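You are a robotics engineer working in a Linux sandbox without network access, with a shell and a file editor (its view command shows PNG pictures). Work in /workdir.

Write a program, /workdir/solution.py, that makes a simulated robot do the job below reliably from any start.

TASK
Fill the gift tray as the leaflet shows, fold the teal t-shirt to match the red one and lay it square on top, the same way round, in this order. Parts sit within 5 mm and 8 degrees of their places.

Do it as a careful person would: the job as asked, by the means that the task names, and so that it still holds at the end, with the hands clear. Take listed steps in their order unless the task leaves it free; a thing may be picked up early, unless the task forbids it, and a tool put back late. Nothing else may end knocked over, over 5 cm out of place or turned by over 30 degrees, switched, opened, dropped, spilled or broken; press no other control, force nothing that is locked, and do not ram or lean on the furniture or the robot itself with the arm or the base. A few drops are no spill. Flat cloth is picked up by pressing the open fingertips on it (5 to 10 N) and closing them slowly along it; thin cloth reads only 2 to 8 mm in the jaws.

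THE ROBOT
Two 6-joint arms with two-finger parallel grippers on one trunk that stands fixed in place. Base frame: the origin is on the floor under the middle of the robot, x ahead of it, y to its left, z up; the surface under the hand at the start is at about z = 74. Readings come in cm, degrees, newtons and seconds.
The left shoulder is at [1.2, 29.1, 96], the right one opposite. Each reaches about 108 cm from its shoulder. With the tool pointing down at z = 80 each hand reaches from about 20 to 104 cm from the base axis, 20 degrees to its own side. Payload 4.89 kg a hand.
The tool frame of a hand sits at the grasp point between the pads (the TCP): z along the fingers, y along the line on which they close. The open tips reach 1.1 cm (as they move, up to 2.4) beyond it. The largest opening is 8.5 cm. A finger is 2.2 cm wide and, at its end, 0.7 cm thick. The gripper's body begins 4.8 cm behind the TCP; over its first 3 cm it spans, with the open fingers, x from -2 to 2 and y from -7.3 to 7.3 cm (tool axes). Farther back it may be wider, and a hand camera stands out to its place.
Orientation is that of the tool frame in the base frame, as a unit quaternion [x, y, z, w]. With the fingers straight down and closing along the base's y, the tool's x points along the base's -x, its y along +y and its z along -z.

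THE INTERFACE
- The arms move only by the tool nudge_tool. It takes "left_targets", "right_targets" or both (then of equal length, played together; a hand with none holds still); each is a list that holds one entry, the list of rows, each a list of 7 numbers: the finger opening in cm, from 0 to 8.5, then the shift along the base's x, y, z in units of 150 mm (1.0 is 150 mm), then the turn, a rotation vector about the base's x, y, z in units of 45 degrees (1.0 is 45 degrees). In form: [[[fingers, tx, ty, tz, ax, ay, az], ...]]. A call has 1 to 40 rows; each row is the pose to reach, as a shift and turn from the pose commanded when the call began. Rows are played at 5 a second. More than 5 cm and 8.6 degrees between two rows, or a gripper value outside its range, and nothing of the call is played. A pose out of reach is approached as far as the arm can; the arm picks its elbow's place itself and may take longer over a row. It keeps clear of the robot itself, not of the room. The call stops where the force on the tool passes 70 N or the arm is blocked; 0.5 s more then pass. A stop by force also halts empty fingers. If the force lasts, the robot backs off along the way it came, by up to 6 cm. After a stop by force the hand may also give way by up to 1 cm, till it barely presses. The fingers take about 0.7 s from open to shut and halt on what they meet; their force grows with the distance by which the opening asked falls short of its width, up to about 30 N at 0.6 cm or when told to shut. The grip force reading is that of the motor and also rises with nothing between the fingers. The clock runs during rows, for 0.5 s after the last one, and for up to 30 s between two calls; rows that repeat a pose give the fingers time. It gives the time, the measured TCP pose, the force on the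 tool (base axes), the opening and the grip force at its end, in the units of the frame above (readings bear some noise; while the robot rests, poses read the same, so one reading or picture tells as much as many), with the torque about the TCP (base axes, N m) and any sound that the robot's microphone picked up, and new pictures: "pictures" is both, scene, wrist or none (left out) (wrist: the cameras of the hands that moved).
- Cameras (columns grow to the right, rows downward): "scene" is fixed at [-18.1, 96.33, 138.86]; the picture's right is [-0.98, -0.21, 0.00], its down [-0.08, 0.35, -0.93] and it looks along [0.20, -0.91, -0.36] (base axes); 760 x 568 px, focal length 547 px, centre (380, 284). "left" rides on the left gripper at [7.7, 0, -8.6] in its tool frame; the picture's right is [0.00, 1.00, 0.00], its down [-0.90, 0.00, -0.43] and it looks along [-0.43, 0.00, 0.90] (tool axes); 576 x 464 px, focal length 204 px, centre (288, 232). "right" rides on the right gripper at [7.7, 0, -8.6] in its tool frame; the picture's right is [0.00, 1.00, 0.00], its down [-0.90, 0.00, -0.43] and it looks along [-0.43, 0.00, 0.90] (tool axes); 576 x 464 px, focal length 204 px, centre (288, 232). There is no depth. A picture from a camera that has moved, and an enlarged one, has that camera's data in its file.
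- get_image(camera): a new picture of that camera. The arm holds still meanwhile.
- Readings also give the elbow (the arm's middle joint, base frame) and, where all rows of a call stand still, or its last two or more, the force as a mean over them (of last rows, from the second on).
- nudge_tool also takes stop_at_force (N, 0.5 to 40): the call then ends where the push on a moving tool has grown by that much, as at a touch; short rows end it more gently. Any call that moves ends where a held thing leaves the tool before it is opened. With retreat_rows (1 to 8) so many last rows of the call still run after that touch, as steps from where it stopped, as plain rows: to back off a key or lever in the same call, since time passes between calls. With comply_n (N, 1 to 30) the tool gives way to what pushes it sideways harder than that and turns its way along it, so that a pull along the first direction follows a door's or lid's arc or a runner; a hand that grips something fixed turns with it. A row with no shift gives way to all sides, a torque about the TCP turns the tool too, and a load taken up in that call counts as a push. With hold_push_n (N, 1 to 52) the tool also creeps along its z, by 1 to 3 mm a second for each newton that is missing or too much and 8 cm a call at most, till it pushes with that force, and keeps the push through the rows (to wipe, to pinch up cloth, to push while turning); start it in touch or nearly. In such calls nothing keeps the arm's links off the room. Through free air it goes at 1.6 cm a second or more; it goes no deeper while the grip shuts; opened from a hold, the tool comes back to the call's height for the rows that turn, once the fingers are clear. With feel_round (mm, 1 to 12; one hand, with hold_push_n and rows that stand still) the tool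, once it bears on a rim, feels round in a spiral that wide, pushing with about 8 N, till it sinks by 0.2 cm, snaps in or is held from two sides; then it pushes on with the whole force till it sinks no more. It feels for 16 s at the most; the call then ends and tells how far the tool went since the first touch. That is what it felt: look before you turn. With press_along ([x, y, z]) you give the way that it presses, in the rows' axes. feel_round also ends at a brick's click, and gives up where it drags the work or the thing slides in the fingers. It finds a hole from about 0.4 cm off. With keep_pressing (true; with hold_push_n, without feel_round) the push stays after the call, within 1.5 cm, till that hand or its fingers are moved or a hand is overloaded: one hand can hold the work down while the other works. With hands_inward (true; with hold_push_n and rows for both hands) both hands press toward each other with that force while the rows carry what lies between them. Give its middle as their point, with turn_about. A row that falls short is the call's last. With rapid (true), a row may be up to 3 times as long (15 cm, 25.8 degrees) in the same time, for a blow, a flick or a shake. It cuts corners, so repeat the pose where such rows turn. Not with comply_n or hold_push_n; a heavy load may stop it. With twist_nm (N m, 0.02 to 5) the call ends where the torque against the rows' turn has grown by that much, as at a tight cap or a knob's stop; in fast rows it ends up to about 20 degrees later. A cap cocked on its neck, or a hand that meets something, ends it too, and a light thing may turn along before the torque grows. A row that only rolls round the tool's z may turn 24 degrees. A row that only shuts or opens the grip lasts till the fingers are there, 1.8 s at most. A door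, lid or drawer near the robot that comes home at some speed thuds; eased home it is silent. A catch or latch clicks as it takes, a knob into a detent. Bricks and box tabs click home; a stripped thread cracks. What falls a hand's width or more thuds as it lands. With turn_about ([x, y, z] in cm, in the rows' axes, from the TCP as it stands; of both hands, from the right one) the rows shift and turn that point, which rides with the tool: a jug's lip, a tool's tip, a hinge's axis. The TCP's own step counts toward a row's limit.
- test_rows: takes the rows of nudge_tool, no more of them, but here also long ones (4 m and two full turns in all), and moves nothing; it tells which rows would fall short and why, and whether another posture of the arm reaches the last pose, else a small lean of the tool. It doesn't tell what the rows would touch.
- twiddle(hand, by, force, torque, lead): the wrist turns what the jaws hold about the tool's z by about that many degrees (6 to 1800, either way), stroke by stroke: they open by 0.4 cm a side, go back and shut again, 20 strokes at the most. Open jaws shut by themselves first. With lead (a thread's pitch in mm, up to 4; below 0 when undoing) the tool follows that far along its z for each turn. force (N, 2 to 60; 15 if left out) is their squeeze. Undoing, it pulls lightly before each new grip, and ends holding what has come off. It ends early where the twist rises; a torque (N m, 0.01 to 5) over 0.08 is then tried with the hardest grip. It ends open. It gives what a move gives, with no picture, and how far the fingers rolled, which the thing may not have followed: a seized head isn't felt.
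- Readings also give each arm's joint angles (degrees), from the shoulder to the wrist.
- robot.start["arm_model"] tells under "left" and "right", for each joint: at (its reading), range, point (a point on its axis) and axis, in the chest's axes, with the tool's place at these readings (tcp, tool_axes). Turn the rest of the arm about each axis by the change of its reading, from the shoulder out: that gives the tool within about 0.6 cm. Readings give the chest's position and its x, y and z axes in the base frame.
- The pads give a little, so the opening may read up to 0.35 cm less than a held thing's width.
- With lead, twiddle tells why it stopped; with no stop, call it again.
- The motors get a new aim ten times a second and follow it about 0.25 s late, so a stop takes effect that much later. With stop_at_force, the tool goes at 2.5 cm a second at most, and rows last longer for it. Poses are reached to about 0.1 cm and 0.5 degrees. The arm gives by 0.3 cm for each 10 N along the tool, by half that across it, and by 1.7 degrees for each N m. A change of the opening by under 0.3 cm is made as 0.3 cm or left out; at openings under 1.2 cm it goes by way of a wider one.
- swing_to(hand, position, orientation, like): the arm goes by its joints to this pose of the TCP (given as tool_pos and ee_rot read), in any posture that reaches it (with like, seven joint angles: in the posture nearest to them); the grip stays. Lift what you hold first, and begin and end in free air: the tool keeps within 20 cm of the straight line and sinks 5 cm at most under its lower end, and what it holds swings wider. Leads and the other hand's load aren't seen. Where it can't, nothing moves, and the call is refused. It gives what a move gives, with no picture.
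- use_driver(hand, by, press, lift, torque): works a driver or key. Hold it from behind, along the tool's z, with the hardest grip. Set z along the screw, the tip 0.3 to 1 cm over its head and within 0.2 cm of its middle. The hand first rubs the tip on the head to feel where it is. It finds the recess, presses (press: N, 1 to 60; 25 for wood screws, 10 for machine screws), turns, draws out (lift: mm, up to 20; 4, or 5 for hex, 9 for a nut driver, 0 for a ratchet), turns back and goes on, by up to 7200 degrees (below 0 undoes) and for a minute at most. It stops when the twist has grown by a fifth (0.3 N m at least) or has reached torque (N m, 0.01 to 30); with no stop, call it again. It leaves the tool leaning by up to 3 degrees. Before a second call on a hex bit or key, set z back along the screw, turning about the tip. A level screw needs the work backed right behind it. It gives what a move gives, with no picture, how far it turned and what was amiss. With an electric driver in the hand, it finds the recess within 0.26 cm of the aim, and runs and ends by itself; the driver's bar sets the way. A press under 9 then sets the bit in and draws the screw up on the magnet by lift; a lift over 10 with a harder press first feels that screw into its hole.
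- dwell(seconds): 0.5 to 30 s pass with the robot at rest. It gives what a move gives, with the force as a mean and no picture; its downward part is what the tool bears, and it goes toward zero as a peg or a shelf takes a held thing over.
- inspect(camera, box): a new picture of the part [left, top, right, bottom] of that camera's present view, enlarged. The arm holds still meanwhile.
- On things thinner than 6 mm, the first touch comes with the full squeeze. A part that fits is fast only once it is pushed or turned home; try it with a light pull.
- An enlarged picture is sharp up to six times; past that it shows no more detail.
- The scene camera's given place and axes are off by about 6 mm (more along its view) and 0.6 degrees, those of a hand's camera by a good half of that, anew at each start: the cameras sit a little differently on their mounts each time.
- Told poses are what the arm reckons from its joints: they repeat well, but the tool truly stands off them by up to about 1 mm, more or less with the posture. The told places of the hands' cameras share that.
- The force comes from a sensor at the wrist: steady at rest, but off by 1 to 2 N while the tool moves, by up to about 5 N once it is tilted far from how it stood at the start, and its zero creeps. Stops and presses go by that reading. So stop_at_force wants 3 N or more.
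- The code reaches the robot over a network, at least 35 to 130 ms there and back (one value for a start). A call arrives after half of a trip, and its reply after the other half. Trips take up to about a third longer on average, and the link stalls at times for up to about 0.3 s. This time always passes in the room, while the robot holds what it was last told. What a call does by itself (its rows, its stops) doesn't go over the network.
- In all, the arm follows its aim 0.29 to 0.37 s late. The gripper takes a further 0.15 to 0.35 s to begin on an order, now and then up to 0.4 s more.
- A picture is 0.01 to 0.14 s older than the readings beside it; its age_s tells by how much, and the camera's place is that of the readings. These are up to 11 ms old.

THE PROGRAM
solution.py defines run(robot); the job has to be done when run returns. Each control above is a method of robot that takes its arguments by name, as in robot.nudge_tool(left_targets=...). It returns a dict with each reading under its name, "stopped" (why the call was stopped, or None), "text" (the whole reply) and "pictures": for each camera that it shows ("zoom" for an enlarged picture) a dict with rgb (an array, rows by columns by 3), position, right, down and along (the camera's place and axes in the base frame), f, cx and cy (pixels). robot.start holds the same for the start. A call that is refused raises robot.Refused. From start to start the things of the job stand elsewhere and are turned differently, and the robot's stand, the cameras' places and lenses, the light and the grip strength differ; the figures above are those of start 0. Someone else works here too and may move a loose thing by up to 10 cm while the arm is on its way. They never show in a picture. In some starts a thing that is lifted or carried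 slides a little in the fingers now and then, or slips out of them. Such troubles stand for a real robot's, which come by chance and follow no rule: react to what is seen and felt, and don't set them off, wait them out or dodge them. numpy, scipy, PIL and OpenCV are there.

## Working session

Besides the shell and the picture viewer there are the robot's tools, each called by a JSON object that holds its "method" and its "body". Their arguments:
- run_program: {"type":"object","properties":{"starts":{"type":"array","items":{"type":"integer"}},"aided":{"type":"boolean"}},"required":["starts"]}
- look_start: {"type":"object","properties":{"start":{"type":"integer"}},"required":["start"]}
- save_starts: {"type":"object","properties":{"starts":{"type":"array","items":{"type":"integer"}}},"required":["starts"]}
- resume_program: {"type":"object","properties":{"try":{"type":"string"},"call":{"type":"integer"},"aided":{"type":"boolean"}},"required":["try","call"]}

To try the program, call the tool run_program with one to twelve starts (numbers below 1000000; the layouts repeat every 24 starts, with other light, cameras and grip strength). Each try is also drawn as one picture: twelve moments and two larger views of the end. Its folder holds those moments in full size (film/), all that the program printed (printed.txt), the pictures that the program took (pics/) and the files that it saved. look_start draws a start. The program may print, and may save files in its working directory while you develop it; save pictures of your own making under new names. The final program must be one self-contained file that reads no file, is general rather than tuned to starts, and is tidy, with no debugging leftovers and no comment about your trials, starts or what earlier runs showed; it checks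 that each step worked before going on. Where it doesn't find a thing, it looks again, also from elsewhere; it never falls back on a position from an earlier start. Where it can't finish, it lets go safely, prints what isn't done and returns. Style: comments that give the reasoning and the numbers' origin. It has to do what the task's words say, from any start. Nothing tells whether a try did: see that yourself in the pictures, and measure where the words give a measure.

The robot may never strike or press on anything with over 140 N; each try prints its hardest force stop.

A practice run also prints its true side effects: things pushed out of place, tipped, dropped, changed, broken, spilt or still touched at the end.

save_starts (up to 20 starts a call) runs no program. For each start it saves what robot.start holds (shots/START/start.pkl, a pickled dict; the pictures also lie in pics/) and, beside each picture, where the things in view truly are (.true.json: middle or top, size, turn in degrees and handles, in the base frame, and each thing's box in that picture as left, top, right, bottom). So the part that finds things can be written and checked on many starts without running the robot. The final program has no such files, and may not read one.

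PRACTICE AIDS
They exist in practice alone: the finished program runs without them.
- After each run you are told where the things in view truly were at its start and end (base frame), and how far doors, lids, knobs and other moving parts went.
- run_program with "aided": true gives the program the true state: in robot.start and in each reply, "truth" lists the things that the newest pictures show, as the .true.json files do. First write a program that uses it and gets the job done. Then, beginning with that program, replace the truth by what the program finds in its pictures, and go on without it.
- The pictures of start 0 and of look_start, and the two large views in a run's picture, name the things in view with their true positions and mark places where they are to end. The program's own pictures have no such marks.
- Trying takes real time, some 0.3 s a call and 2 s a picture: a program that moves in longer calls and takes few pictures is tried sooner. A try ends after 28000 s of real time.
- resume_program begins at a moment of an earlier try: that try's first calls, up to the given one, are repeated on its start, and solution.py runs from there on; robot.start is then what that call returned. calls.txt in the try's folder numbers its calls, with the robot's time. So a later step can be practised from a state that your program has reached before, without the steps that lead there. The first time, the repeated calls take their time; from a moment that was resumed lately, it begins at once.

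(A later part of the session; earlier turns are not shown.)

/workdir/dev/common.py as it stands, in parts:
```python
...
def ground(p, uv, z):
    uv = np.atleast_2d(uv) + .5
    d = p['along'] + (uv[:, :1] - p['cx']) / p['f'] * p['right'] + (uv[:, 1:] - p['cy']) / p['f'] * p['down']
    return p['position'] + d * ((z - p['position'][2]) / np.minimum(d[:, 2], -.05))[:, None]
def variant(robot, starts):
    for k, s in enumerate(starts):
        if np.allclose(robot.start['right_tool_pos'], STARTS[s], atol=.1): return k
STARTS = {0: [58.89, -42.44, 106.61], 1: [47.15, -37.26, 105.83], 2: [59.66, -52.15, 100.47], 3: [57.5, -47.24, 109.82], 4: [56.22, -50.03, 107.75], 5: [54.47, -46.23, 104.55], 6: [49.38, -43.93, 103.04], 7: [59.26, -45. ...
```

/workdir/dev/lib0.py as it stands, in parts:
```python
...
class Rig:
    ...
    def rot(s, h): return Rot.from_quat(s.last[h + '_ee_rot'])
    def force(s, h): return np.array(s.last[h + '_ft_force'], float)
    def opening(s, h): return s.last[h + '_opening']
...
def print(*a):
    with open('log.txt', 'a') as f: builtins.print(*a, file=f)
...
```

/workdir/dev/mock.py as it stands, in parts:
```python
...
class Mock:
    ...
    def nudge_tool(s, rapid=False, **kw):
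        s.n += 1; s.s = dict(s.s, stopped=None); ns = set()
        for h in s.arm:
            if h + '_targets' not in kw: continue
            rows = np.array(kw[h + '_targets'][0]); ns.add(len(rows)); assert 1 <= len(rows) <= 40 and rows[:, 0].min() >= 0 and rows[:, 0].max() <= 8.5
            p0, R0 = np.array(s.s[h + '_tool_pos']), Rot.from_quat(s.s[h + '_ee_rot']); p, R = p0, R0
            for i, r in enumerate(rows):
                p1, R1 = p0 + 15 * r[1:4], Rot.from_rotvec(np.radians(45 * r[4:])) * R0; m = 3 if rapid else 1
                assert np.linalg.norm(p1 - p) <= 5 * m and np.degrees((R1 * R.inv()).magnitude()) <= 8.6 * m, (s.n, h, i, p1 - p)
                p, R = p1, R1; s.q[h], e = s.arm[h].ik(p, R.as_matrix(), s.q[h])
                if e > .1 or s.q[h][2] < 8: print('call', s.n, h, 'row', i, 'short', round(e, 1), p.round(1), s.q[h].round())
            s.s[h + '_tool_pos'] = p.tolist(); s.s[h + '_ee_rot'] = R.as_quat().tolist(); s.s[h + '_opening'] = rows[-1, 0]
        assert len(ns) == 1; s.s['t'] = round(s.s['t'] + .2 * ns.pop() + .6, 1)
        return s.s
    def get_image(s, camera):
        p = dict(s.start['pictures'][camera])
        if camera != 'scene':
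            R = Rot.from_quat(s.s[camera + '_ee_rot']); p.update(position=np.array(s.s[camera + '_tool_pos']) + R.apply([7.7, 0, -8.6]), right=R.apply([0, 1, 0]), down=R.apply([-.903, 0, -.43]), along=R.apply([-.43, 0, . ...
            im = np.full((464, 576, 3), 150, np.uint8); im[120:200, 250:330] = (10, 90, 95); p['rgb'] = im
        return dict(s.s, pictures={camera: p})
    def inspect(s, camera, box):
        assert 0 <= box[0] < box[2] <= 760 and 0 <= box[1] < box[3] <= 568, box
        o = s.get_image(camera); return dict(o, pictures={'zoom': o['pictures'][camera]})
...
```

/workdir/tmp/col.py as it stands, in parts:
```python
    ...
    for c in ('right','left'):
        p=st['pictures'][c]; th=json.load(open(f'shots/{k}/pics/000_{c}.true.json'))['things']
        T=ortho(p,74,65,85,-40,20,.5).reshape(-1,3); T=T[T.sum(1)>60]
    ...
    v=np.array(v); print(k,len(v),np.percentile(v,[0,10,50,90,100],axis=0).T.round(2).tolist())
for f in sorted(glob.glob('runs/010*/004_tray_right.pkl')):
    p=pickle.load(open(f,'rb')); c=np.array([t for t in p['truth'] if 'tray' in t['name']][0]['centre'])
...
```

View /workdir/tmp/m2.png

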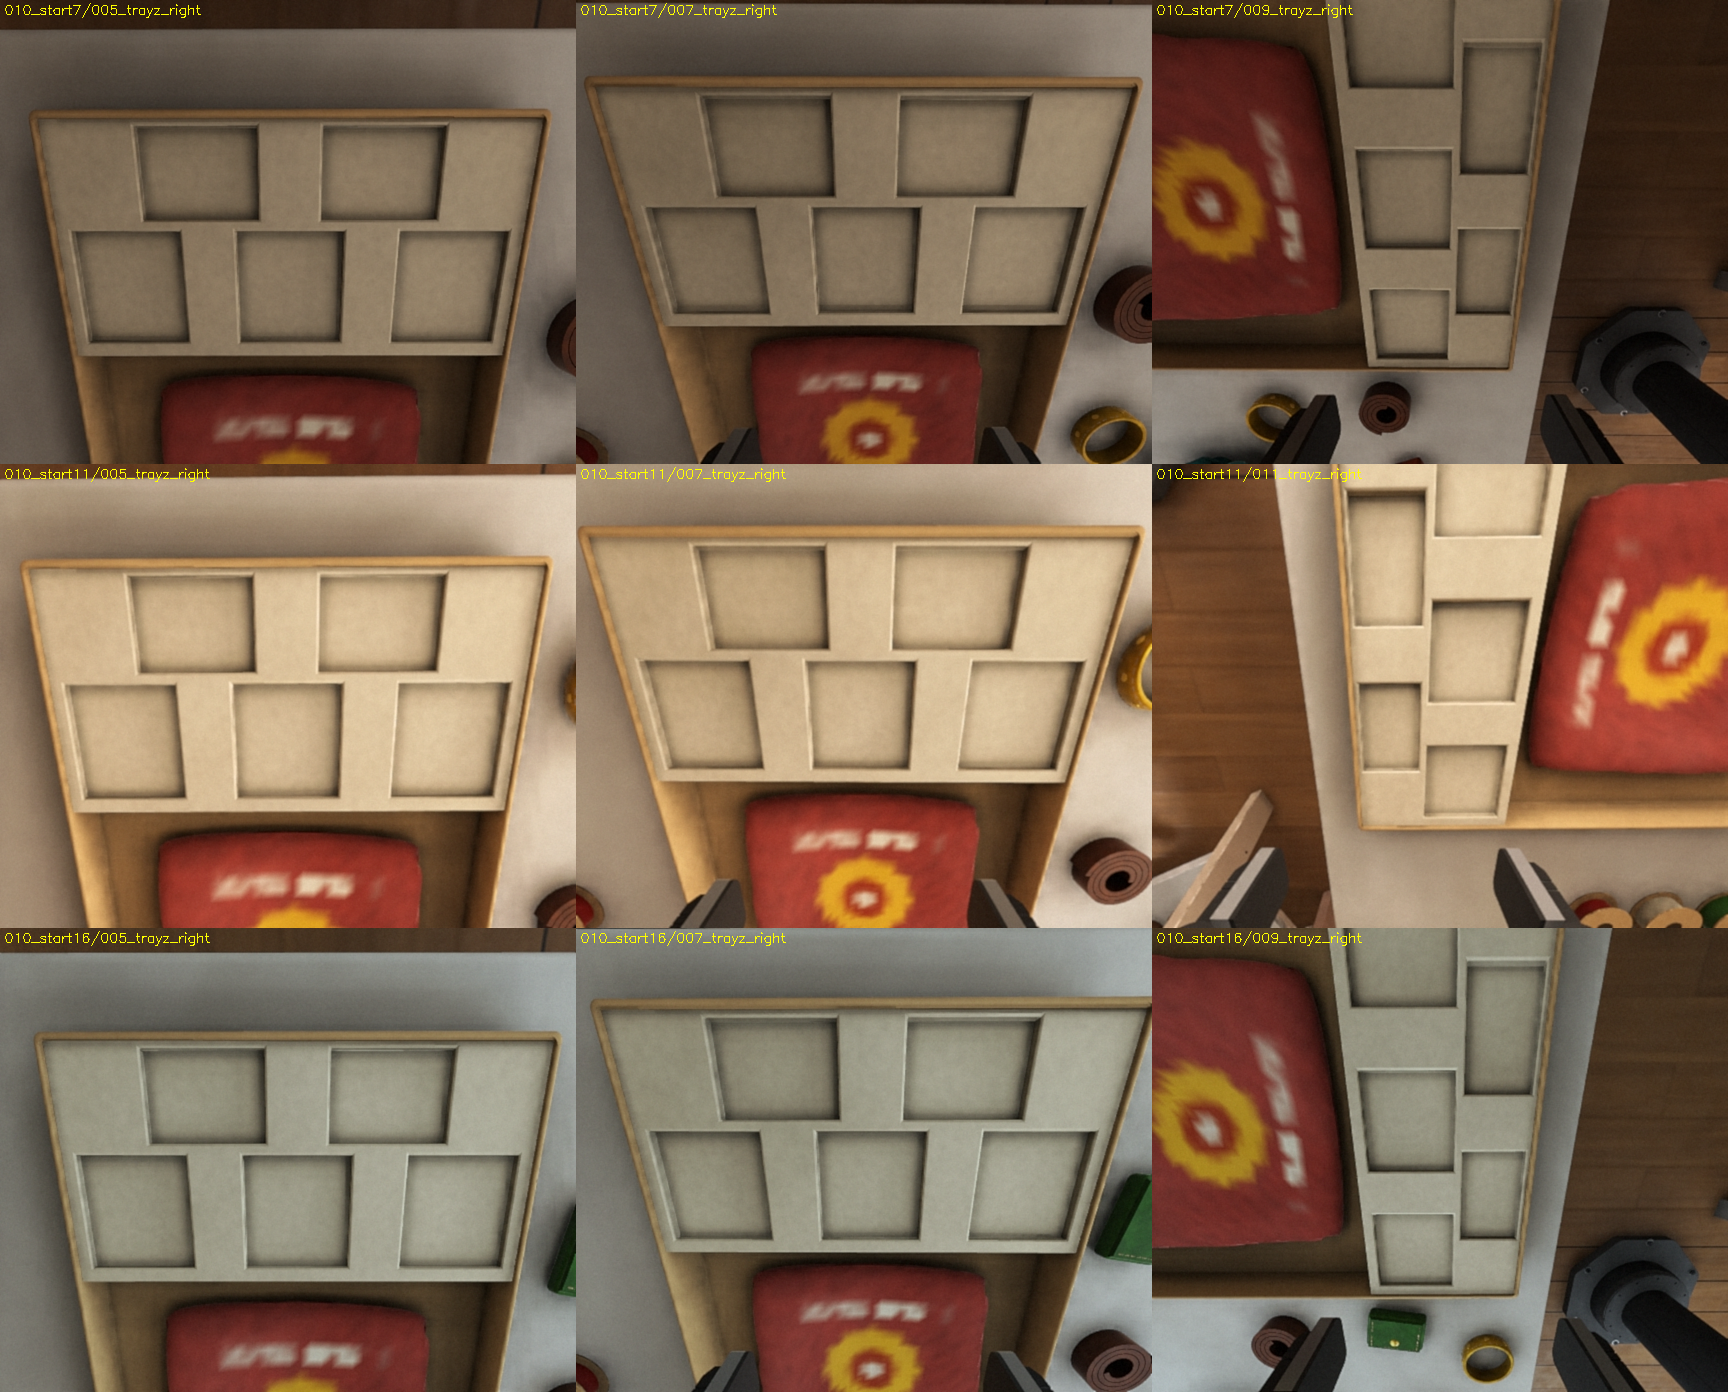

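```bash
mkdir -p /workdir/src; cd /workdir; cat > src/a_base.py <<'E'
"""Fill the gift tray, then fold the teal t-shirt and lay it on the red one.

Lengths are in cm, angles in degrees, places in the base frame.  Everything is
found with the two hand cameras, since the fixed camera is often blocked.
"""
import cv2
import numpy as np
from scipy import ndimage
from scipy.optimize import least_squares
from scipy.spatial.transform import Rotation

TABLE = 74.0                                   # given height of the table top
SIDE = {'left': 1, 'right': -1}                # sign of y on each hand's side
OTHER = {'left': 'right', 'right': 'left'}
ARM_FOOT = {'left': (6.0, 42.0), 'right': (6.0, -42.0)}   # first joint's axis, from the arm model
UPRIGHT_REACH = 90.0     # the arm model gives 92.6 from that axis with the fingers straight down
OPEN = 8.5
CAMERA_ARM = 7.7         # the camera stands this far behind the fingers of an upright hand


class GiveUp(Exception):
    """A step cannot be finished; the text says why."""


def unit(angle):
    return np.array([np.cos(np.radians(angle)), np.sin(np.radians(angle))])


def bearing(vector):
    return float(np.degrees(np.arctan2(vector[1], vector[0])))


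def wrap(angle, period=360):
    return (angle + period / 2) % period - period / 2


def turned(points, angle):
    c, s = unit(angle)
    return np.asarray(points, float) @ np.array([[c, s], [-s, c]])


def placed(points, frame):
    """Points of a plane frame (x, y, turn) in the base frame."""
    return turned(points, frame[2]) + frame[:2]


def local(points, frame):
    return turned(np.asarray(points, float) - frame[:2], -frame[2])


def at_height(points, z):
    points = np.asarray(points, float)
    return np.concatenate([points, np.broadcast_to(z, points.shape[:-1])[..., None]], -1)


def norm(vectors):
    return np.linalg.norm(vectors, axis=-1)


# ------------------------------------------------------------------ moving

def tip_length(opening):
    """How far the fingertips reach past the TCP: they swing on a linkage (felt on the table)."""
    return float(np.interp(opening, [0, 2, 4, 6, OPEN], [2.45, 2.48, 2.31, 1.93, 1.16]))


def pose(xyz, yaw, opening, lean=(0, 0)):
    """A hand's pose.  At yaw 0 the jaws close along y and the camera is on the robot's side;
    lean is the direction and angle by which the fingers point away from straight down."""
    return np.array([*xyz, yaw, *lean, opening], float)


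def leaning(lean):
    return Rotation.from_rotvec([lean[1], -lean[0], 0], degrees=True)


def rotation(p):
    return leaning(p[4:6]) * Rotation.from_euler('z', p[3], degrees=True) * Rotation.from_quat([0, 1, 0, 0])


def changed(p, up=0.0, opening=None):
    return pose(p[:3] + (0, 0, up), p[3], p[6] if opening is None else opening, p[4:6])


def radius(hand, xy):
    return float(norm(np.subtract(xy[:2], ARM_FOOT[hand])))


def outward(hand, xy):
    return bearing(np.subtract(xy[:2], ARM_FOOT[hand]))


class Rig:
    """The robot, driven in absolute poses."""
    MAX_ROWS, MAX_TURN = 40, 8.3               # the interface allows 40 rows of 8.6 degrees

    def __init__(self, robot):
        self.robot, self.now = robot, robot.start
        self.aim = {h: pose((0, 0, 0), 0, OPEN) for h in SIDE}
        self.mount = {h: np.zeros(6) for h in SIDE}      # error of each camera's told place
        for hand in SIDE:
            self.sync(hand)

    def force(self, hand):
        return np.array(self.now[hand + '_ft_force'], float)

    def opening(self, hand):
        return self.now[hand + '_opening']

    def sync(self, hand):
        """Take the measured pose as the commanded one."""
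        turn = Rotation.from_quat(self.now[hand + '_ee_rot'])
        along = turn.apply([0, 0, 1])
        lean = unit(bearing(along)) * np.degrees(np.arccos(np.clip(-along[2], -1, 1)))
        yaw = bearing((leaning(lean).inv() * turn).apply([-1, 0, 0]))
        old = self.aim[hand]
        self.aim[hand] = pose(self.now[hand + '_tool_pos'], old[3] + wrap(yaw - old[3]), old[6], lean)

    def play(self, rows, **options):
        """Play {hand: [pose, ...]}, one pose a row.  False if the motion was cut short."""
        for first in range(0, max(map(len, rows.values())), self.MAX_ROWS):
            targets = {}
            for hand, poses in rows.items():
                start, chunk = self.aim[hand], poses[first:first + self.MAX_ROWS]
                back = rotation(start).inv()
                targets[hand + '_targets'] = [[
                    [float(np.clip(p[6], 0, OPEN)), *((p[:3] - start[:3]) / 15).tolist(),
                     *((rotation(p) * back).as_rotvec(degrees=True) / 45).tolist()] for p in chunk]]
            self.now = self.robot.nudge_tool(**targets, **options)
            short = self.now['stopped'] or any('out of reach' in key for key in self.now)
            for hand, poses in rows.items():
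                before, self.aim[hand] = self.aim[hand], poses[:first + self.MAX_ROWS][-1].copy()
                if short:
                    self.aim[hand][3] = (before[3] + self.aim[hand][3]) / 2
                    self.sync(hand)
            if short:
                return False
        return True

    def move(self, goals, step=4.5, hold=0, **options):
        """Go through {hand: pose or [pose, ...]}; both hands pass their n-th poses together."""
        goals = {h: np.atleast_2d(g) for h, g in goals.items()}
        rows = {h: [self.aim[h]] for h in goals}
        for k in range(max(map(len, goals.values()))):
            ends = {h: g[min(k, len(g) - 1)] for h, g in goals.items()}
            spans = [ends[h] - rows[h][-1] for h in goals]
            count = int(np.ceil(max(max(norm(d[:3]) / step, self.sweep(d) / self.MAX_TURN, 1) for d in spans)))
            for hand in goals:
                leg = np.linspace(rows[hand][-1], ends[hand], count + 1)[1:]
                leg[:, 6] = ends[hand][6]
                rows[hand] += list(leg)
        return self.play({h: r[1:] + [r[-1]] * hold for h, r in rows.items()}, **options)

    @staticmethod
    def sweep(span):
        """Upper bound of the turn that a change of yaw and lean makes."""
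        return abs(span[3]) + norm(span[4:6])

    def look(self, hand, box=None):
        if box is None:
            self.now = self.robot.get_image(camera=hand)
        else:
            self.now = self.robot.inspect(camera=hand, box=box)
        if norm(self.force(hand)) < 4:         # free and at rest, so the reading is the true aim
            self.sync(hand)
        return View(self.now['pictures'][hand if box is None else 'zoom'], self.mount[hand])

    def zoom(self, hand, view, points):
        """An enlarged picture of the part of a view that holds these points."""
        pixels = view.project(points)
        size = np.array(view.rgb.shape[1::-1])
        half = np.minimum((np.ptp(pixels, axis=0) / size).max(), 1) * size / 2
        middle = np.clip((pixels.min(0) + pixels.max(0)) / 2, half, size - half)
        return self.look(hand, [int(v) for v in (*(middle - half), *(middle + half))])


# ------------------------------------------------------------------ seeing

class View:
    """A picture with its camera, corrected by the camera's mounting error."""

    def __init__(self, picture, mount):
        self.picture, self.rgb = picture, picture['rgb']
        told = np.column_stack([picture[k] for k in ('right', 'down', 'along')])
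        self.place = np.asarray(picture['position']) + told @ mount[:3]
        self.axes = told @ Rotation.from_rotvec(mount[3:], degrees=True).as_matrix()
        self.focal, self.centre = picture['f'], np.array([picture['cx'], picture['cy']]) - 0.5

    def project(self, points):
        seen = (np.asarray(points, float) - self.place) @ self.axes
        return self.centre + self.focal * seen[..., :2] / np.maximum(seen[..., 2:], 0.1)

    def ground(self, pixels, z):
        """Where the rays of these pixels meet the height z."""
        rays = at_height((np.asarray(pixels, float) - self.centre) / self.focal, 1.0) @ self.axes.T
        length = (z - self.place[2]) / np.minimum(rays[..., 2], -0.05)
        return self.place[:2] + rays[..., :2] * length[..., None]

    def sample(self, image, points, outside=0.0):
        """Values of an image of this view at a two-dimensional array of points."""
        pixels = self.project(points).astype(np.float32)
        return cv2.remap(image, pixels[..., 0], pixels[..., 1], cv2.INTER_LINEAR,
                         borderMode=cv2.BORDER_CONSTANT, borderValue=(outside,) * 4)

    def colours(self):
        """Hue angle, strength and red brightness of each pixel, relative to the grey table.

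        Logarithms of channel ratios do not change with shade, and a colour cast only shifts them.
        """
        logs = np.log(cv2.GaussianBlur(self.rgb, (3, 3), 0.6).astype(np.float32) + 4)
        red, blue = logs[..., 0] - logs[..., 1], logs[..., 2] - logs[..., 1]
        grey = np.hypot(red - 0.05, blue + 0.08) < 0.3
        if grey.any():
            grey &= logs[..., 1] >= np.median(logs[..., 1][grey])
            red, blue = red - np.median(red[grey]), blue - np.median(blue[grey])
            logs = logs - np.median(logs[..., 1][grey])
        return np.degrees(np.arctan2(blue, red)), np.hypot(red, blue), logs[..., 0]

    def mask(self, colour):
        hue, spread, least = COLOURS[colour]
        angle, strength, _ = self.colours()
        return ((abs(wrap(angle - hue)) < spread) & (strength > least)).astype(np.uint8)


# Hue, its spread and least strength, as View.colours measures them on the things themselves.
# Card and floor have a hue of -53 and a strength under 0.48, which the limits leave out.
COLOURS = {'yellow': (-76, 15, 0.62), 'purple': (50, 28, 0.3), 'green': (-124, 20, 0.4),
           'rust': (-33, 14, 0.44), 'red': (-3, 14, 0.55), 'teal': (178, 30, 0.45)}


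def grid(centre, half, cell):
    """Points of a top view; its rows run along x and its columns along y."""
    xs, ys = (np.arange(-h, h + cell / 2, cell) + c for c, h in zip(centre, np.broadcast_to(half, 2)))
    return np.stack(np.meshgrid(xs, ys, indexing='ij'), -1)


def blobs(mask):
    """The connected patches of a mask, largest first."""
    count, labels, stats, _ = cv2.connectedComponentsWithStats(mask.astype(np.uint8))
    return [labels == k for k in 1 + np.argsort(-stats[1:count, cv2.CC_STAT_AREA])[:12]]


def ring(centre, size, z):
    return at_height(np.array([unit(a) for a in range(0, 360, 30)]) * size + centre[:2], z)
E
cat > src/b_tray.py <<'E'


# ------------------------------------------------------------------ the tray and its parts

# The tray's frame has its origin in the tray's middle and x towards the shirts' collars.
# These sizes are measured in top views of the tray.
TRAY_HALF = np.array([19.25, 12.5])
INSERT_TOP, POCKET_FLOOR, RIM_TOP = TABLE + 4.2, TABLE + 3.6, TABLE + 4.5
INSERT_END = -7.75
PILE_MIDDLE, PILE_SIZE, PILE_TOP = np.array([5.5, 0.0]), np.array([22.9, 18.9]), TABLE + 2.45

ANGLES = np.arange(0, 360, 5)
CIRCLE = np.array([unit(a) for a in ANGLES])
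# Outlines from above.  A part's x axis points to the purse's stud or to the strap's outer end.
BANGLE = 2.65 * CIRCLE
PURSE = np.array([np.sign(c) * (1.55, 2.45) + 0.35 * c for c in turned(CIRCLE, 2.5)])
COIL = CIRCLE * (2.72 - 0.46 * ANGLES[:, None] / 360)


class Part:
    """A kind of part, and the pocket and turn that the leaflet gives it."""

    def __init__(self, name, colour, outline, height, pocket, pocket_size, turn):
        self.name, self.colour, self.outline, self.height = name, colour, outline, height
        self.pocket, self.pocket_size, self.turn = np.array(pocket), np.array(pocket_size), turn

    def home(self, tray):
        return np.array([*placed(self.pocket, tray), tray[2] + (self.turn or 0)])


# The leaflet's step 2 fills the back row and its step 3 the front row.
PARTS = [Part('purple bracelet', 'purple', BANGLE, 1.8, (-11.1, -8.65), (5.85, 5.85), None),
         Part('leather strap', 'rust', COIL, 2.2, (-11.1, 0), (5.85, 5.85), 90),
         Part('yellow bracelet', 'yellow', BANGLE, 1.8, (-11.1, 8.65), (5.85, 5.85), None),
         Part('red purse', 'rust', PURSE, 1.9, (-16.55, -4.63), (4.25, 6.15), 180),
         Part('green purse', 'green', PURSE, 1.9, (-16.55, 4.63), (4.25, 6.15), 180)]


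def insert_edges():
    """Short pieces of the insert's edges: middle, direction to the pale side, and is it a pocket's."""
    pieces = []
    for part in PARTS:
        for out in (np.array(d) for d in ((1, 0), (-1, 0), (0, 1), (0, -1))):
            for along in (-0.22, 0.22):
                pieces.append((*(part.pocket + (out / 2 + along * out[::-1]) * part.pocket_size), *out, 1))
    for y in np.linspace(-10, 10, 7):
        pieces += [(INSERT_END, y, -1, 0, 0), (0.3 - TRAY_HALF[0], y, 1, 0, 0)]
    for x in np.linspace(-17, -10, 4):
        pieces += [(x, side * (TRAY_HALF[1] - 0.3), 0, -side, 0) for side in (1, -1)]
    pieces = np.array(pieces)
    return pieces[:, :2], pieces[:, 2:4], pieces[:, 4] > 0


EDGE_MIDDLES, EDGE_NORMALS, EDGE_OF_POCKET = insert_edges()


def edge_contrast(view, tray, offsets):
    """For each edge piece and offset across it, how much paler its pale side is."""
    pale = np.log(cv2.GaussianBlur(view.rgb[..., 2], (3, 3), 0.7).astype(np.float32) + 8)
    tint = view.colours()[1]
    across = EDGE_MIDDLES[:, None] + offsets[:, None] * EDGE_NORMALS[:, None]

    def mean(image, shift):
        rows = [across + shift * EDGE_NORMALS[:, None] + along * EDGE_NORMALS[:, None, ::-1]
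                for along in np.linspace(-0.7, 0.7, 7)]
        return np.mean([view.sample(image, at_height(placed(r, tray), INSERT_TOP), np.nan) for r in rows], 0)

    contrast = np.nan_to_num(mean(pale, 0.07) - mean(pale, -0.07))
    # A part that stands in the way has an edge too, but one side of it is coloured.
    hidden = (mean(tint, 0.25) > 0.25) | (EDGE_OF_POCKET[:, None] & (mean(tint, -0.15) > 0.4))
    return np.where(hidden, 0, np.minimum(contrast, 1.5))


def seek_insert(view, tray):
    """The tray's frame near a rough one: where most of the insert's edges agree."""
    offsets = np.arange(-3.5, 3.51, 0.05)
    shifts = grid((0, 0), 2.5, 0.1).reshape(-1, 2)
    columns = np.rint((shifts @ EDGE_NORMALS.T - offsets[0]) / 0.05).astype(int)
    pivot, best = np.array([-13.5, 0]), (-1, tray)       # turn about the insert's middle
    for turn in tray[2] + np.arange(-8, 8.1, 2):
        frame = np.array([*(placed(pivot, tray) - turned(pivot, turn)), turn])
        contrast = ndimage.maximum_filter1d(np.clip(edge_contrast(view, frame, offsets), 0, 0.25), 5)
        scores = contrast[np.arange(len(contrast)), columns].sum(1)
        if scores.max() > best[0]:
            best = scores.max(), np.array([*placed(shifts[scores.argmax()], frame), turn])
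    return best[1]


def fit_insert(views, tray, mount, calibrate=False):
    """Fit the tray's frame to the insert's edges, and with views from several sides the
    camera's mounting error too.  Returns both and the share of edge pieces that fit."""
    state = np.concatenate([tray, mount])
    free = 9 if calibrate else 3
    for window in (0.7, 0.4, 0.25):
        offsets, found = np.arange(-window, window, 0.02), []
        for view in views:
            view = View(view.picture, state[3:])
            contrast = edge_contrast(view, state[:3], offsets)
            seen = contrast.max(1) > 0.08
            points = EDGE_MIDDLES + offsets[contrast.argmax(1)][:, None] * EDGE_NORMALS
            found.append((view, seen, view.project(at_height(placed(points[seen], state[:3]), INSERT_TOP))))

        def misfit(values):
            trial = np.concatenate([values, state[free:]])
            gaps = [((local(View(view.picture, trial[3:]).ground(pixels, INSERT_TOP), trial[:3])
                      - EDGE_MIDDLES[seen]) * EDGE_NORMALS[seen]).sum(1) / 0.06 for view, seen, pixels in found]
            return np.concatenate(gaps + [trial[3:] / 0.4])    # mounts are off by about 0.4 cm and degrees

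        fit = least_squares(misfit, state[:free], loss='soft_l1')
        state[:free] = fit.x
    return state[:3], state[3:], np.sum(abs(fit.fun[:-6]) < 2) / len(views) / len(EDGE_MIDDLES)


def find_pile(view):
    """A rough frame of the tray from the red shirt in it, or None."""
    points, cell = grid((88, -40), (30, 50), 0.25), 0.25
    red = view.sample(view.mask('red'), at_height(points, PILE_TOP))
    for blob in blobs(cv2.morphologyEx(red, cv2.MORPH_OPEN, np.ones((5, 5), np.uint8)))[:1]:
        middle, size, turn = cv2.minAreaRect(points[blob].astype(np.float32))
        if blob.sum() * cell ** 2 > 0.6 * PILE_SIZE.prod() and norm(np.sort(size)[::-1] - PILE_SIZE) < 4:
            turn = wrap(turn + (0 if size[0] > size[1] else 90), 180)
            return np.array([*(middle - turned(PILE_MIDDLE, turn)), turn])
    return None


def floor_under(xy, tray):
    """The height on which a part at this place stands."""
    x, y = local(xy[:2], tray)
    if abs(x) > TRAY_HALF[0] or abs(y) > TRAY_HALF[1]:
        return TABLE
    if any(norm((x, y) - part.pocket) < 0.45 for part in PARTS):
        return POCKET_FLOOR
    return INSERT_TOP if x < INSERT_END else PILE_TOP


def spot_parts(view, tray):
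    """Rough places of the parts in a wide view: {part: xy}."""
    points, cell = grid((84, -22), (28, 52), 0.15), 0.15
    in_tray = (abs(local(points, tray)) < TRAY_HALF).all(-1)
    spots = at_height(points, np.where(in_tray, INSERT_TOP, TABLE) + 1.2)
    brightness = view.sample(view.colours()[2], spots)
    # The red shirt's print and the ribbon reels beyond the tray have the parts' colours too.
    wrong = ((abs(local(points, tray) - PILE_MIDDLE - (0, 0.0)) < (7, 6)).all(-1)
             | (local(points, tray)[..., 1] < -TRAY_HALF[1] - 6))
    best = {}
    for colour in {part.colour for part in PARTS}:
        mask = view.sample(view.mask(colour) * 255, spots) > 127
        mask = cv2.morphologyEx((mask & ~wrong).astype(np.uint8), cv2.MORPH_CLOSE, np.ones((5, 5), np.uint8))
        for blob in blobs(mask):
            middle, size, _ = cv2.minAreaRect(points[blob].astype(np.float32))
            area = blob.sum() * cell ** 2
            if area < (8 if colour in ('rust', 'green') else 2.5) or min(size) < 3 or max(size) > 9:
                continue
            kinds = [part for part in PARTS if part.colour == colour]
            if colour == 'rust':       # the purse's red is about as bright as the table, the strap's under half
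                kinds = kinds[1:] if np.median(brightness[blob]) > -0.58 else kinds[:1]
            best.setdefault(kinds[0], np.array(middle))
    return best


def fit_part(view, part, guess, floor):
    """Fit a part's frame to its outline, from a guess within about 1.5 cm.  None if it isn't there."""
    mask = cv2.morphologyEx(view.mask(part.colour), cv2.MORPH_OPEN, np.ones((2, 2), np.uint8))
    rows, columns = np.nonzero(mask)
    mask[rows, columns] = norm(view.ground(np.c_[columns, rows], floor + part.height * 0.7) - guess[:2]) < 4.8
    patches = blobs(cv2.morphologyEx(mask, cv2.MORPH_CLOSE, np.ones((5, 5), np.uint8)))
    if not patches or patches[0].sum() < 150:
        return None
    top = floor + part.height - 0.1            # the edges are rounded by about 0.1 cm
    hull = cv2.convexHull(np.argwhere(patches[0])[:, ::-1].astype(np.float32))[:, 0]
    extent = (view.ground(hull, top) @ CIRCLE.T).max(0)

    def misfit(values):
        """How far the picture's outline reaches past the model's in each direction."""
        rim = placed(part.outline, values)
        foot = view.ground(view.project(at_height(rim, floor + 0.3)), top)
        return extent - (np.vstack([rim, foot]) @ CIRCLE.T).max(0) - values[3]

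    middle = 2 * extent @ CIRCLE / len(CIRCLE)
    turns = [guess[2]] if len(guess) > 2 else [0] if part.turn is None else range(0, 360, 45)
    fit = min((least_squares(misfit, [*middle, turn, 0], loss='soft_l1', f_scale=0.04, x_scale=[1, 1, 30, 1])
               for turn in turns), key=lambda f: f.cost)
    if np.percentile(abs(fit.fun), 70) > 0.1 or abs(fit.x[3]) > 0.25:
        return None
    frame = fit.x[:3]
    if len(guess) == 2 and part.outline is PURSE:
        # The outline is the same both ways round; the brass stud sits 0.9 cm off the middle.
        gold = view.mask('yellow').astype(np.float32)
        studs = [view.sample(gold, at_height(placed(grid((x, 0), 0.5, 0.05), frame), top + 0.2)).mean()
                 for x in (0.9, -0.9)]
        if max(studs) < 0.05:
            return None
        frame[2] += 180 * np.argmax(studs)
    if len(guess) == 2 and part.outline is COIL:
        # The strap's end is a step of one thickness in the outline.
        angles = frame[2] + np.arange(-40, 40, 0.5)
        band = np.array([[unit(a) * r for a in angles] for r in (2.42, 2.48, 2.54)]) + frame[:2]
        inside = view.sample(mask.astype(np.float32), at_height(band, top + 0.1)).mean(0)
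        frame[2] = angles[np.argmin(np.cumsum(inside - 0.5))]
    return frame
E
cat > tmp/t1.py <<'E'
import pickle,glob,time
exec(open('src/a_base.py').read()+open('src/b_tray.py').read())
np.set_printoptions(precision=2,suppress=True,linewidth=200)
L=lambda f:pickle.load(open(f,'rb'))
res=[]
for d in sorted(glob.glob('runs/010*')):
    z=np.zeros(6); t0=time.time()
    p=L(d+'/004_tray_right.pkl'); tt=[t for t in p['truth'] if 'tray' in t['name']][0]
    r=find_pile(View(p,z)); V=[View(L(f),z) for f in sorted(glob.glob(d+'/*trayz*.pkl'))]
    s=seek_insert(V[0],r); t1=time.time(); one=fit_insert(V[:1],s,z); tray,m,q=fit_insert(V,one[0],z,True)
    print(d,tt['centre'],'pile',r,'seek',s,'one',one[0],one[2],'all',tray,m,q,round(t1-t0,1),round(time.time()-t1,1))
    off=np.arange(-.4,.4,.02)
    for v in V:
        c=edge_contrast(View(v.picture,m),tray,off); res.append(np.where(c.max(1)>.08,off[c.argmax(1)],np.nan))
    p=L(d+'/012_parts_right.pkl'); sp=spot_parts(View(p,m),tray)
    T=[t for t in p['truth'] if any(w in t['name'] for w in ('brace','strap','purse'))]
    print('  spots',[(k.name,min((np.array(t['centre'][:2])-v for t in T),key=norm).round(1).tolist()) for k,v in sp.items()])
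    for f,part in zip(sorted(glob.glob(d+'/*lookz*.pkl')),[PARTS[i] for i in (2,1,0,4,3)]):
        p=L(f); v=View(p,m); g=v.ground([288,232],76)
        t=min([t for t in p['truth'] if 'yaw' in t],key=lambda t:norm(np.array(t['centre'][:2])-g))
        fr=fit_part(v,part,g+.8,74)
        if fr is None: print('  ',part.name,None); continue
        k=int(f.split('/')[-1][:3]); pre=glob.glob(d+f'/{k+1:03d}_pre*.pkl'); f2=fit_part(View(L(pre[0]),m),part,fr,74) if pre else None
        print('  ',part.name,'err',fr[:2]-t['centre'][:2],'local',local(t['centre'][:2],fr),'yaw',round(wrap(fr[2]-t['yaw']),1),'pre',None if f2 is None else f2-fr)
    for f in glob.glob(d+'/*donez*.pkl'):
        p=L(f); v=View(p,m); tr,_,q=fit_insert([v],tray,m); print('  done',tr,q,[t['centre'] for t in p['truth'] if 'tray' in t['name']])
        for part in PARTS:
            fr=fit_part(v,part,part.home(tr)[:2],POCKET_FLOOR); t=min([t for t in p['truth'] if 'yaw' in t],key=lambda t:norm(np.array(t['centre'][:2])-part.home(tr)[:2]))
            print('     ',part.name,None if fr is None else (fr[:2]-t['centre'][:2],round(wrap(fr[2]-t['yaw']),1)),t['centre'],t['yaw'])
print(np.c_[EDGE_MIDDLES,EDGE_NORMALS,np.nanmedian(res,0),np.nanstd(res,0)][::2].T)
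E
python3 tmp/t1.py
```

```text
runs/010_start11 [83.5, -58.0, 76.2] pile [ 82.38 -57.75   0.  ] seek [ 83.48 -58.05   0.  ] one [ 83.46 -58.05   0.16] 0.5967741935483871 all [ 83.55 -57.96  -0.02] [ 0.36  0.2  -0.05  0.11 -0.43 -0.08] 0.6532258064516129 0.3 0.3
  spots [('leather strap', [-0.1, 0.1]), ('red purse', [-0.0, 0.1]), ('yellow bracelet', [0.2, 0.0]), ('green purse', [0.1, -0.1])]
   yellow bracelet err [ 0.01 -0.02] local [ 0.02 -0.  ] yaw -109.0 pre [ 0.05  0.21 -0.92]
   leather strap err [ 0.12 -0.09] local [-0.14  0.07] yaw -89.0 pre [-0.22  0.4  -7.81]
   purple bracelet err [0.06 0.05] local [-0.07 -0.04] yaw -23.4 pre [  0.18   0.12 -22.57]
   green purse err [0.07 0.  ] local [ 0.04 -0.05] yaw -89.6 pre None
   red purse err [ 0.12 -0.01] local [0.12 0.02] yaw -90.1 pre [-0.15  0.02  0.42]
  done [ 83.57 -57.94  -0.04] 0.5806451612903226 [[83.5, -58.0, 76.2]]
      purple bracelet (array([ 0.16, -0.07]), np.float64(-25.9)) [72.4, -66.6, 78.5] 31.0
      leather strap (array([ 0.17, -0.14]), np.float64(115.7)) [72.5, -57.9, 78.7] -90.0
      yellow bracelet (array([0.18, 0.26]), np.float64(8.7)) [72.3, -49.4, 78.5] -119.0
      red purse (array([0.15, 0.25]), np.float64(-90.8)) [67.0, -62.7, 78.5] -90.0
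      green purse (array([0.08, 0.12]), np.float64(-90.3)) [67.0, -53.4, 78.5] -90.0
runs/010_start13 [83.5, -58.0, 76.2] pile [ 82.   -58.25   0.  ] seek [ 83.3  -58.35   0.  ] one [ 83.32 -58.47  -0.36] 0.6612903225806451 all [ 83.5  -57.98   0.03] [ 0.29  0.47 -0.49  0.02  0.15 -0.27] 0.7137096774193549 0.3 0.3
  spots [('leather strap', [-0.1, -0.1]), ('red purse', [0.1, -0.0]), ('purple bracelet', [-0.0, 0.0]), ('yellow bracelet', [0.0, -0.1]), ('green purse', [0.1, -0.2])]
   yellow bracelet err [-0.01  0.04] local [-0.04 -0.01] yaw -131.2 pre [ 0.18 -0.06  2.09]
   leather strap err [ 0.17 -0.01] local [-0.07  0.16] yaw -87.0 pre [ 0.13 -0.22 30.25]
   purple bracelet err [ 0.03 -0.01] local [0.03 0.  ] yaw 165.4 pre [0.2  0.08 5.46]
   green purse err [0.01 0.04] local [-0.01 -0.04] yaw -90.3 pre [ 0.09 -0.03  0.25]
   red purse err [0.   0.01] local [0.01 0.01] yaw -90.0 pre [0.03 0.02 0.28]
  done [ 83.52 -57.99   0.03] 0.6612903225806451 [[83.5, -58.0, 76.2]]
      purple bracelet (array([ 0.08, -0.09]), np.float64(12.0)) [72.4, -66.6, 78.5] -17.0
      leather strap (array([ 0.22, -0.14]), np.float64(129.3)) [72.4, -57.9, 78.7] -90.0
      yellow bracelet (array([0.14, 0.22]), np.float64(135.1)) [72.4, -49.3, 78.5] -145.0
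      red purse (array([0.06, 0.17]), np.float64(-90.8)) [67.0, -62.7, 78.5] -90.0
      green purse (array([0.07, 0.06]), np.float64(-91.1)) [67.0, -53.4, 78.5] -90.0
runs/010_start16 [83.5, -58.0, 76.2] pile [ 83.12 -57.25   0.  ] seek [ 83.83 -57.55   0.  ] one [ 83.8  -57.55  -0.05] 0.6774193548387096 all [ 83.51 -58.01  -0.05] [-0.22 -0.02  0.03  0.55 -0.36 -0.18] 0.6491935483870968 0.3 0.3
  spots [('leather strap', [-0.3, 0.3]), ('red purse', [-0.0, -0.0]), ('purple bracelet', [-0.0, -0.0]), ('yellow bracelet', [0.0, -0.0]), ('green purse', [-0.0, 0.1])]
   yellow bracelet err [0.03 0.08] local [ 0.05 -0.07] yaw -155.3 pre [ 0.2   0.08 10.28]
   leather strap err [0.01 0.12] local [0.06 0.1 ] yaw -88.5 pre None
   purple bracelet err [0.   0.05] local [-0.02  0.04] yaw -33.3 pre [0.22 0.07 2.3 ]
   green purse err [0.07 0.03] local [-0.04  0.07] yaw -89.5 pre [-0.01  0.06  0.37]
   red purse err [0.01 0.01] local [ 0.   -0.01] yaw -89.6 pre None
  done [ 83.22 -58.06  -0.22] 0.6612903225806451 [[83.2, -58.1, 76.2]]
      purple bracelet (array([ 0.11, -0.04]), np.float64(160.0)) [72.1, -66.7, 78.5] -165.0
      leather strap (array([ 0.17, -0.16]), np.float64(123.4)) [72.2, -58.0, 78.7] -90.0
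      yellow bracelet (array([0.09, 0.3 ]), np.float64(9.1)) [72.2, -49.4, 78.5] 96.0
      red purse None [72.1, -66.7, 78.5] -165.0
      green purse (array([0.15, 0.04]), np.float64(-90.8)) [66.6, -53.3, 78.5] -90.0
runs/010_start2 [88.5, -58.0, 76.2] pile [ 87.5 -57.5   0. ] seek [ 88.4 -57.9   0. ] one [ 88.44 -57.7    0.62] 0.7419354838709677 all [ 88.45 -57.85   0.32] [-0.04 -0.08  0.11  0.   -0.16  0.19] 0.6814516129032258 0.2 0.2
  spots [('leather strap', [-0.1, -0.0]), ('red purse', [0.2, -0.2]), ('purple bracelet', [-0.0, -0.1]), ('yellow bracelet', [-0.1, -0.2]), ('green purse', [0.2, -0.0])]
   yellow bracelet err [0.03 0.02] local [-0.03 -0.02] yaw 114.7 pre [ 0.17 -0.05  2.29]
   leather strap err [-0.1  -0.16] local [0.   0.19] yaw 121.1 pre None
   purple bracelet err [0.02 0.12] local [ 0.07 -0.1 ] yaw 48.8 pre [0.15 0.13 1.2 ]
   green purse err [-0.03  0.01] local [-0.   -0.03] yaw -90.1 pre [0.01 0.1  0.37]
   red purse err [-0.04  0.01] local [ 0.04 -0.02] yaw -89.8 pre [ 0.08 -0.01  0.3 ]
  done [ 88.52 -57.88   0.31] 0.6129032258064516 [[88.5, -58.0, 76.2]]
      purple bracelet (array([ 0.1 , -0.07]), np.float64(100.1)) [77.5, -66.6, 78.5] -95.0
      leather strap (array([ 0.18, -0.15]), np.float64(124.6)) [77.3, -57.9, 78.7] -90.0
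      yellow bracelet (array([-0.04,  0.29]), np.float64(142.3)) [77.4, -49.3, 78.5] -117.0
      red purse (array([0.  , 0.27]), np.float64(-90.4)) [72.0, -62.7, 78.5] -90.0
      green purse (array([-0.05,  0.04]), np.float64(-90.3)) [72.0, -53.4, 78.5] -90.0
runs/010_start7 [88.5, -58.0, 76.2] pile [ 87.75 -57.75   0.  ] seek [ 88.95 -57.85   0.  ] one [ 88.96 -57.96  -0.05] 0.6290322580645161 all [ 88.47 -58.07  -0.11] [-0.09 -0.31 -0.33  0.12 -0.09  0.08] 0.6935483870967742 0.2 0.3
  spots [('leather strap', [0.0, 0.4]), ('red purse', [0.2, 0.0]), ('purple bracelet', [0.1, 0.1]), ('yellow bracelet', [-7.3, 14.3]), ('green purse', [0.1, 0.1])]
   yellow bracelet err [0.06 0.01] local [-0.06 -0.  ] yaw -122.9 pre [ 0.13  0.09 -0.03]
   leather strap err [ 0.1  -0.25] local [-0.02  0.27] yaw 120.3 pre [ 0.19 -0.11 26.78]
   purple bracelet err [ 0.03 -0.05] local [-0.04 -0.04] yaw -155.2 pre [ 0.15  0.08 16.2 ]
   green purse err [-0.02 -0.05] local [-0.01 -0.05] yaw -90.6 pre None
   red purse err [-0.01 -0.05] local [-0.03 -0.04] yaw -90.2 pre None
  done [ 88.37 -58.08  -0.21] 0.7096774193548387 [[88.4, -58.1, 76.2]]
      purple bracelet (array([ 0.1 , -0.03]), np.float64(-59.0)) [77.2, -66.7, 78.5] 54.0
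      leather strap (array([ 0.21, -0.13]), np.float64(148.0)) [77.4, -57.9, 78.7] -89.0
      yellow bracelet (array([0.12, 0.26]), np.float64(-129.7)) [77.3, -49.4, 78.5] 129.0
      red purse None [77.2, -66.7, 78.5] 54.0
      green purse (array([0.11, 0.08]), np.float64(-91.6)) [71.8, -53.5, 78.5] -90.0
[[ -8.18 -14.02 -12.39  -9.81  -8.18 -14.02 -12.39  -9.81  -8.18 -14.02 -12.39  -9.81 -14.43 -18.68 -17.48 -15.62 -14.43 -18.68 -17.48 -15.62  -7.75  -7.75  -7.75  -7.75  -7.75  -7.75  -7.75 -17.
  -14.67 -12.33 -10.  ]
 [ -9.94  -7.36  -5.73 -11.57  -1.29   1.29   2.92  -2.92   7.36   9.94  11.57   5.73  -5.98  -3.28  -1.55  -7.71   3.28   5.98   7.71   1.55 -10.    -6.67  -3.33   0.     3.33   6.67  10.    12.2
   12.2   12.2   12.2 ]
 [  1.    -1.     0.     0.     1.    -1.     0.     0.     1.    -1.     0.     0.     1.    -1.     0.     0.     1.    -1.     0.     0.    -1.    -1.    -1.    -1.    -1.    -1.    -1.     0.
    0.     0.     0.  ]
 [  0.     0.     1.    -1.     0.     0.     1.    -1.     0.     0.     1.    -1.     0.     0.     1.    -1.     0.     0.     1.    -1.     0.     0.     0.     0.     0.     0.     0.    -1.
   -1.    -1.    -1.  ]
 [ -0.14   0.02  -0.04  -0.28  -0.14   0.03  -0.07  -0.1   -0.14   0.02  -0.1   -0.02  -0.1   -0.01  -0.06  -0.2   -0.11   0.    -0.07  -0.04  -0.22  -0.22  -0.24  -0.25  -0.24  -0.22  -0.24  -0.08
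   -0.06  -0.06  -0.06]
 [  0.02   0.02   0.02   0.14   0.04   0.02   0.03   0.03   0.03   0.03   0.02   0.02   0.02   0.02   0.02   0.09   0.02   0.08   0.02   0.02   0.03   0.03   0.05   0.05   0.04   0.03   0.03   0.02
    0.03   0.03   0.03]]
```

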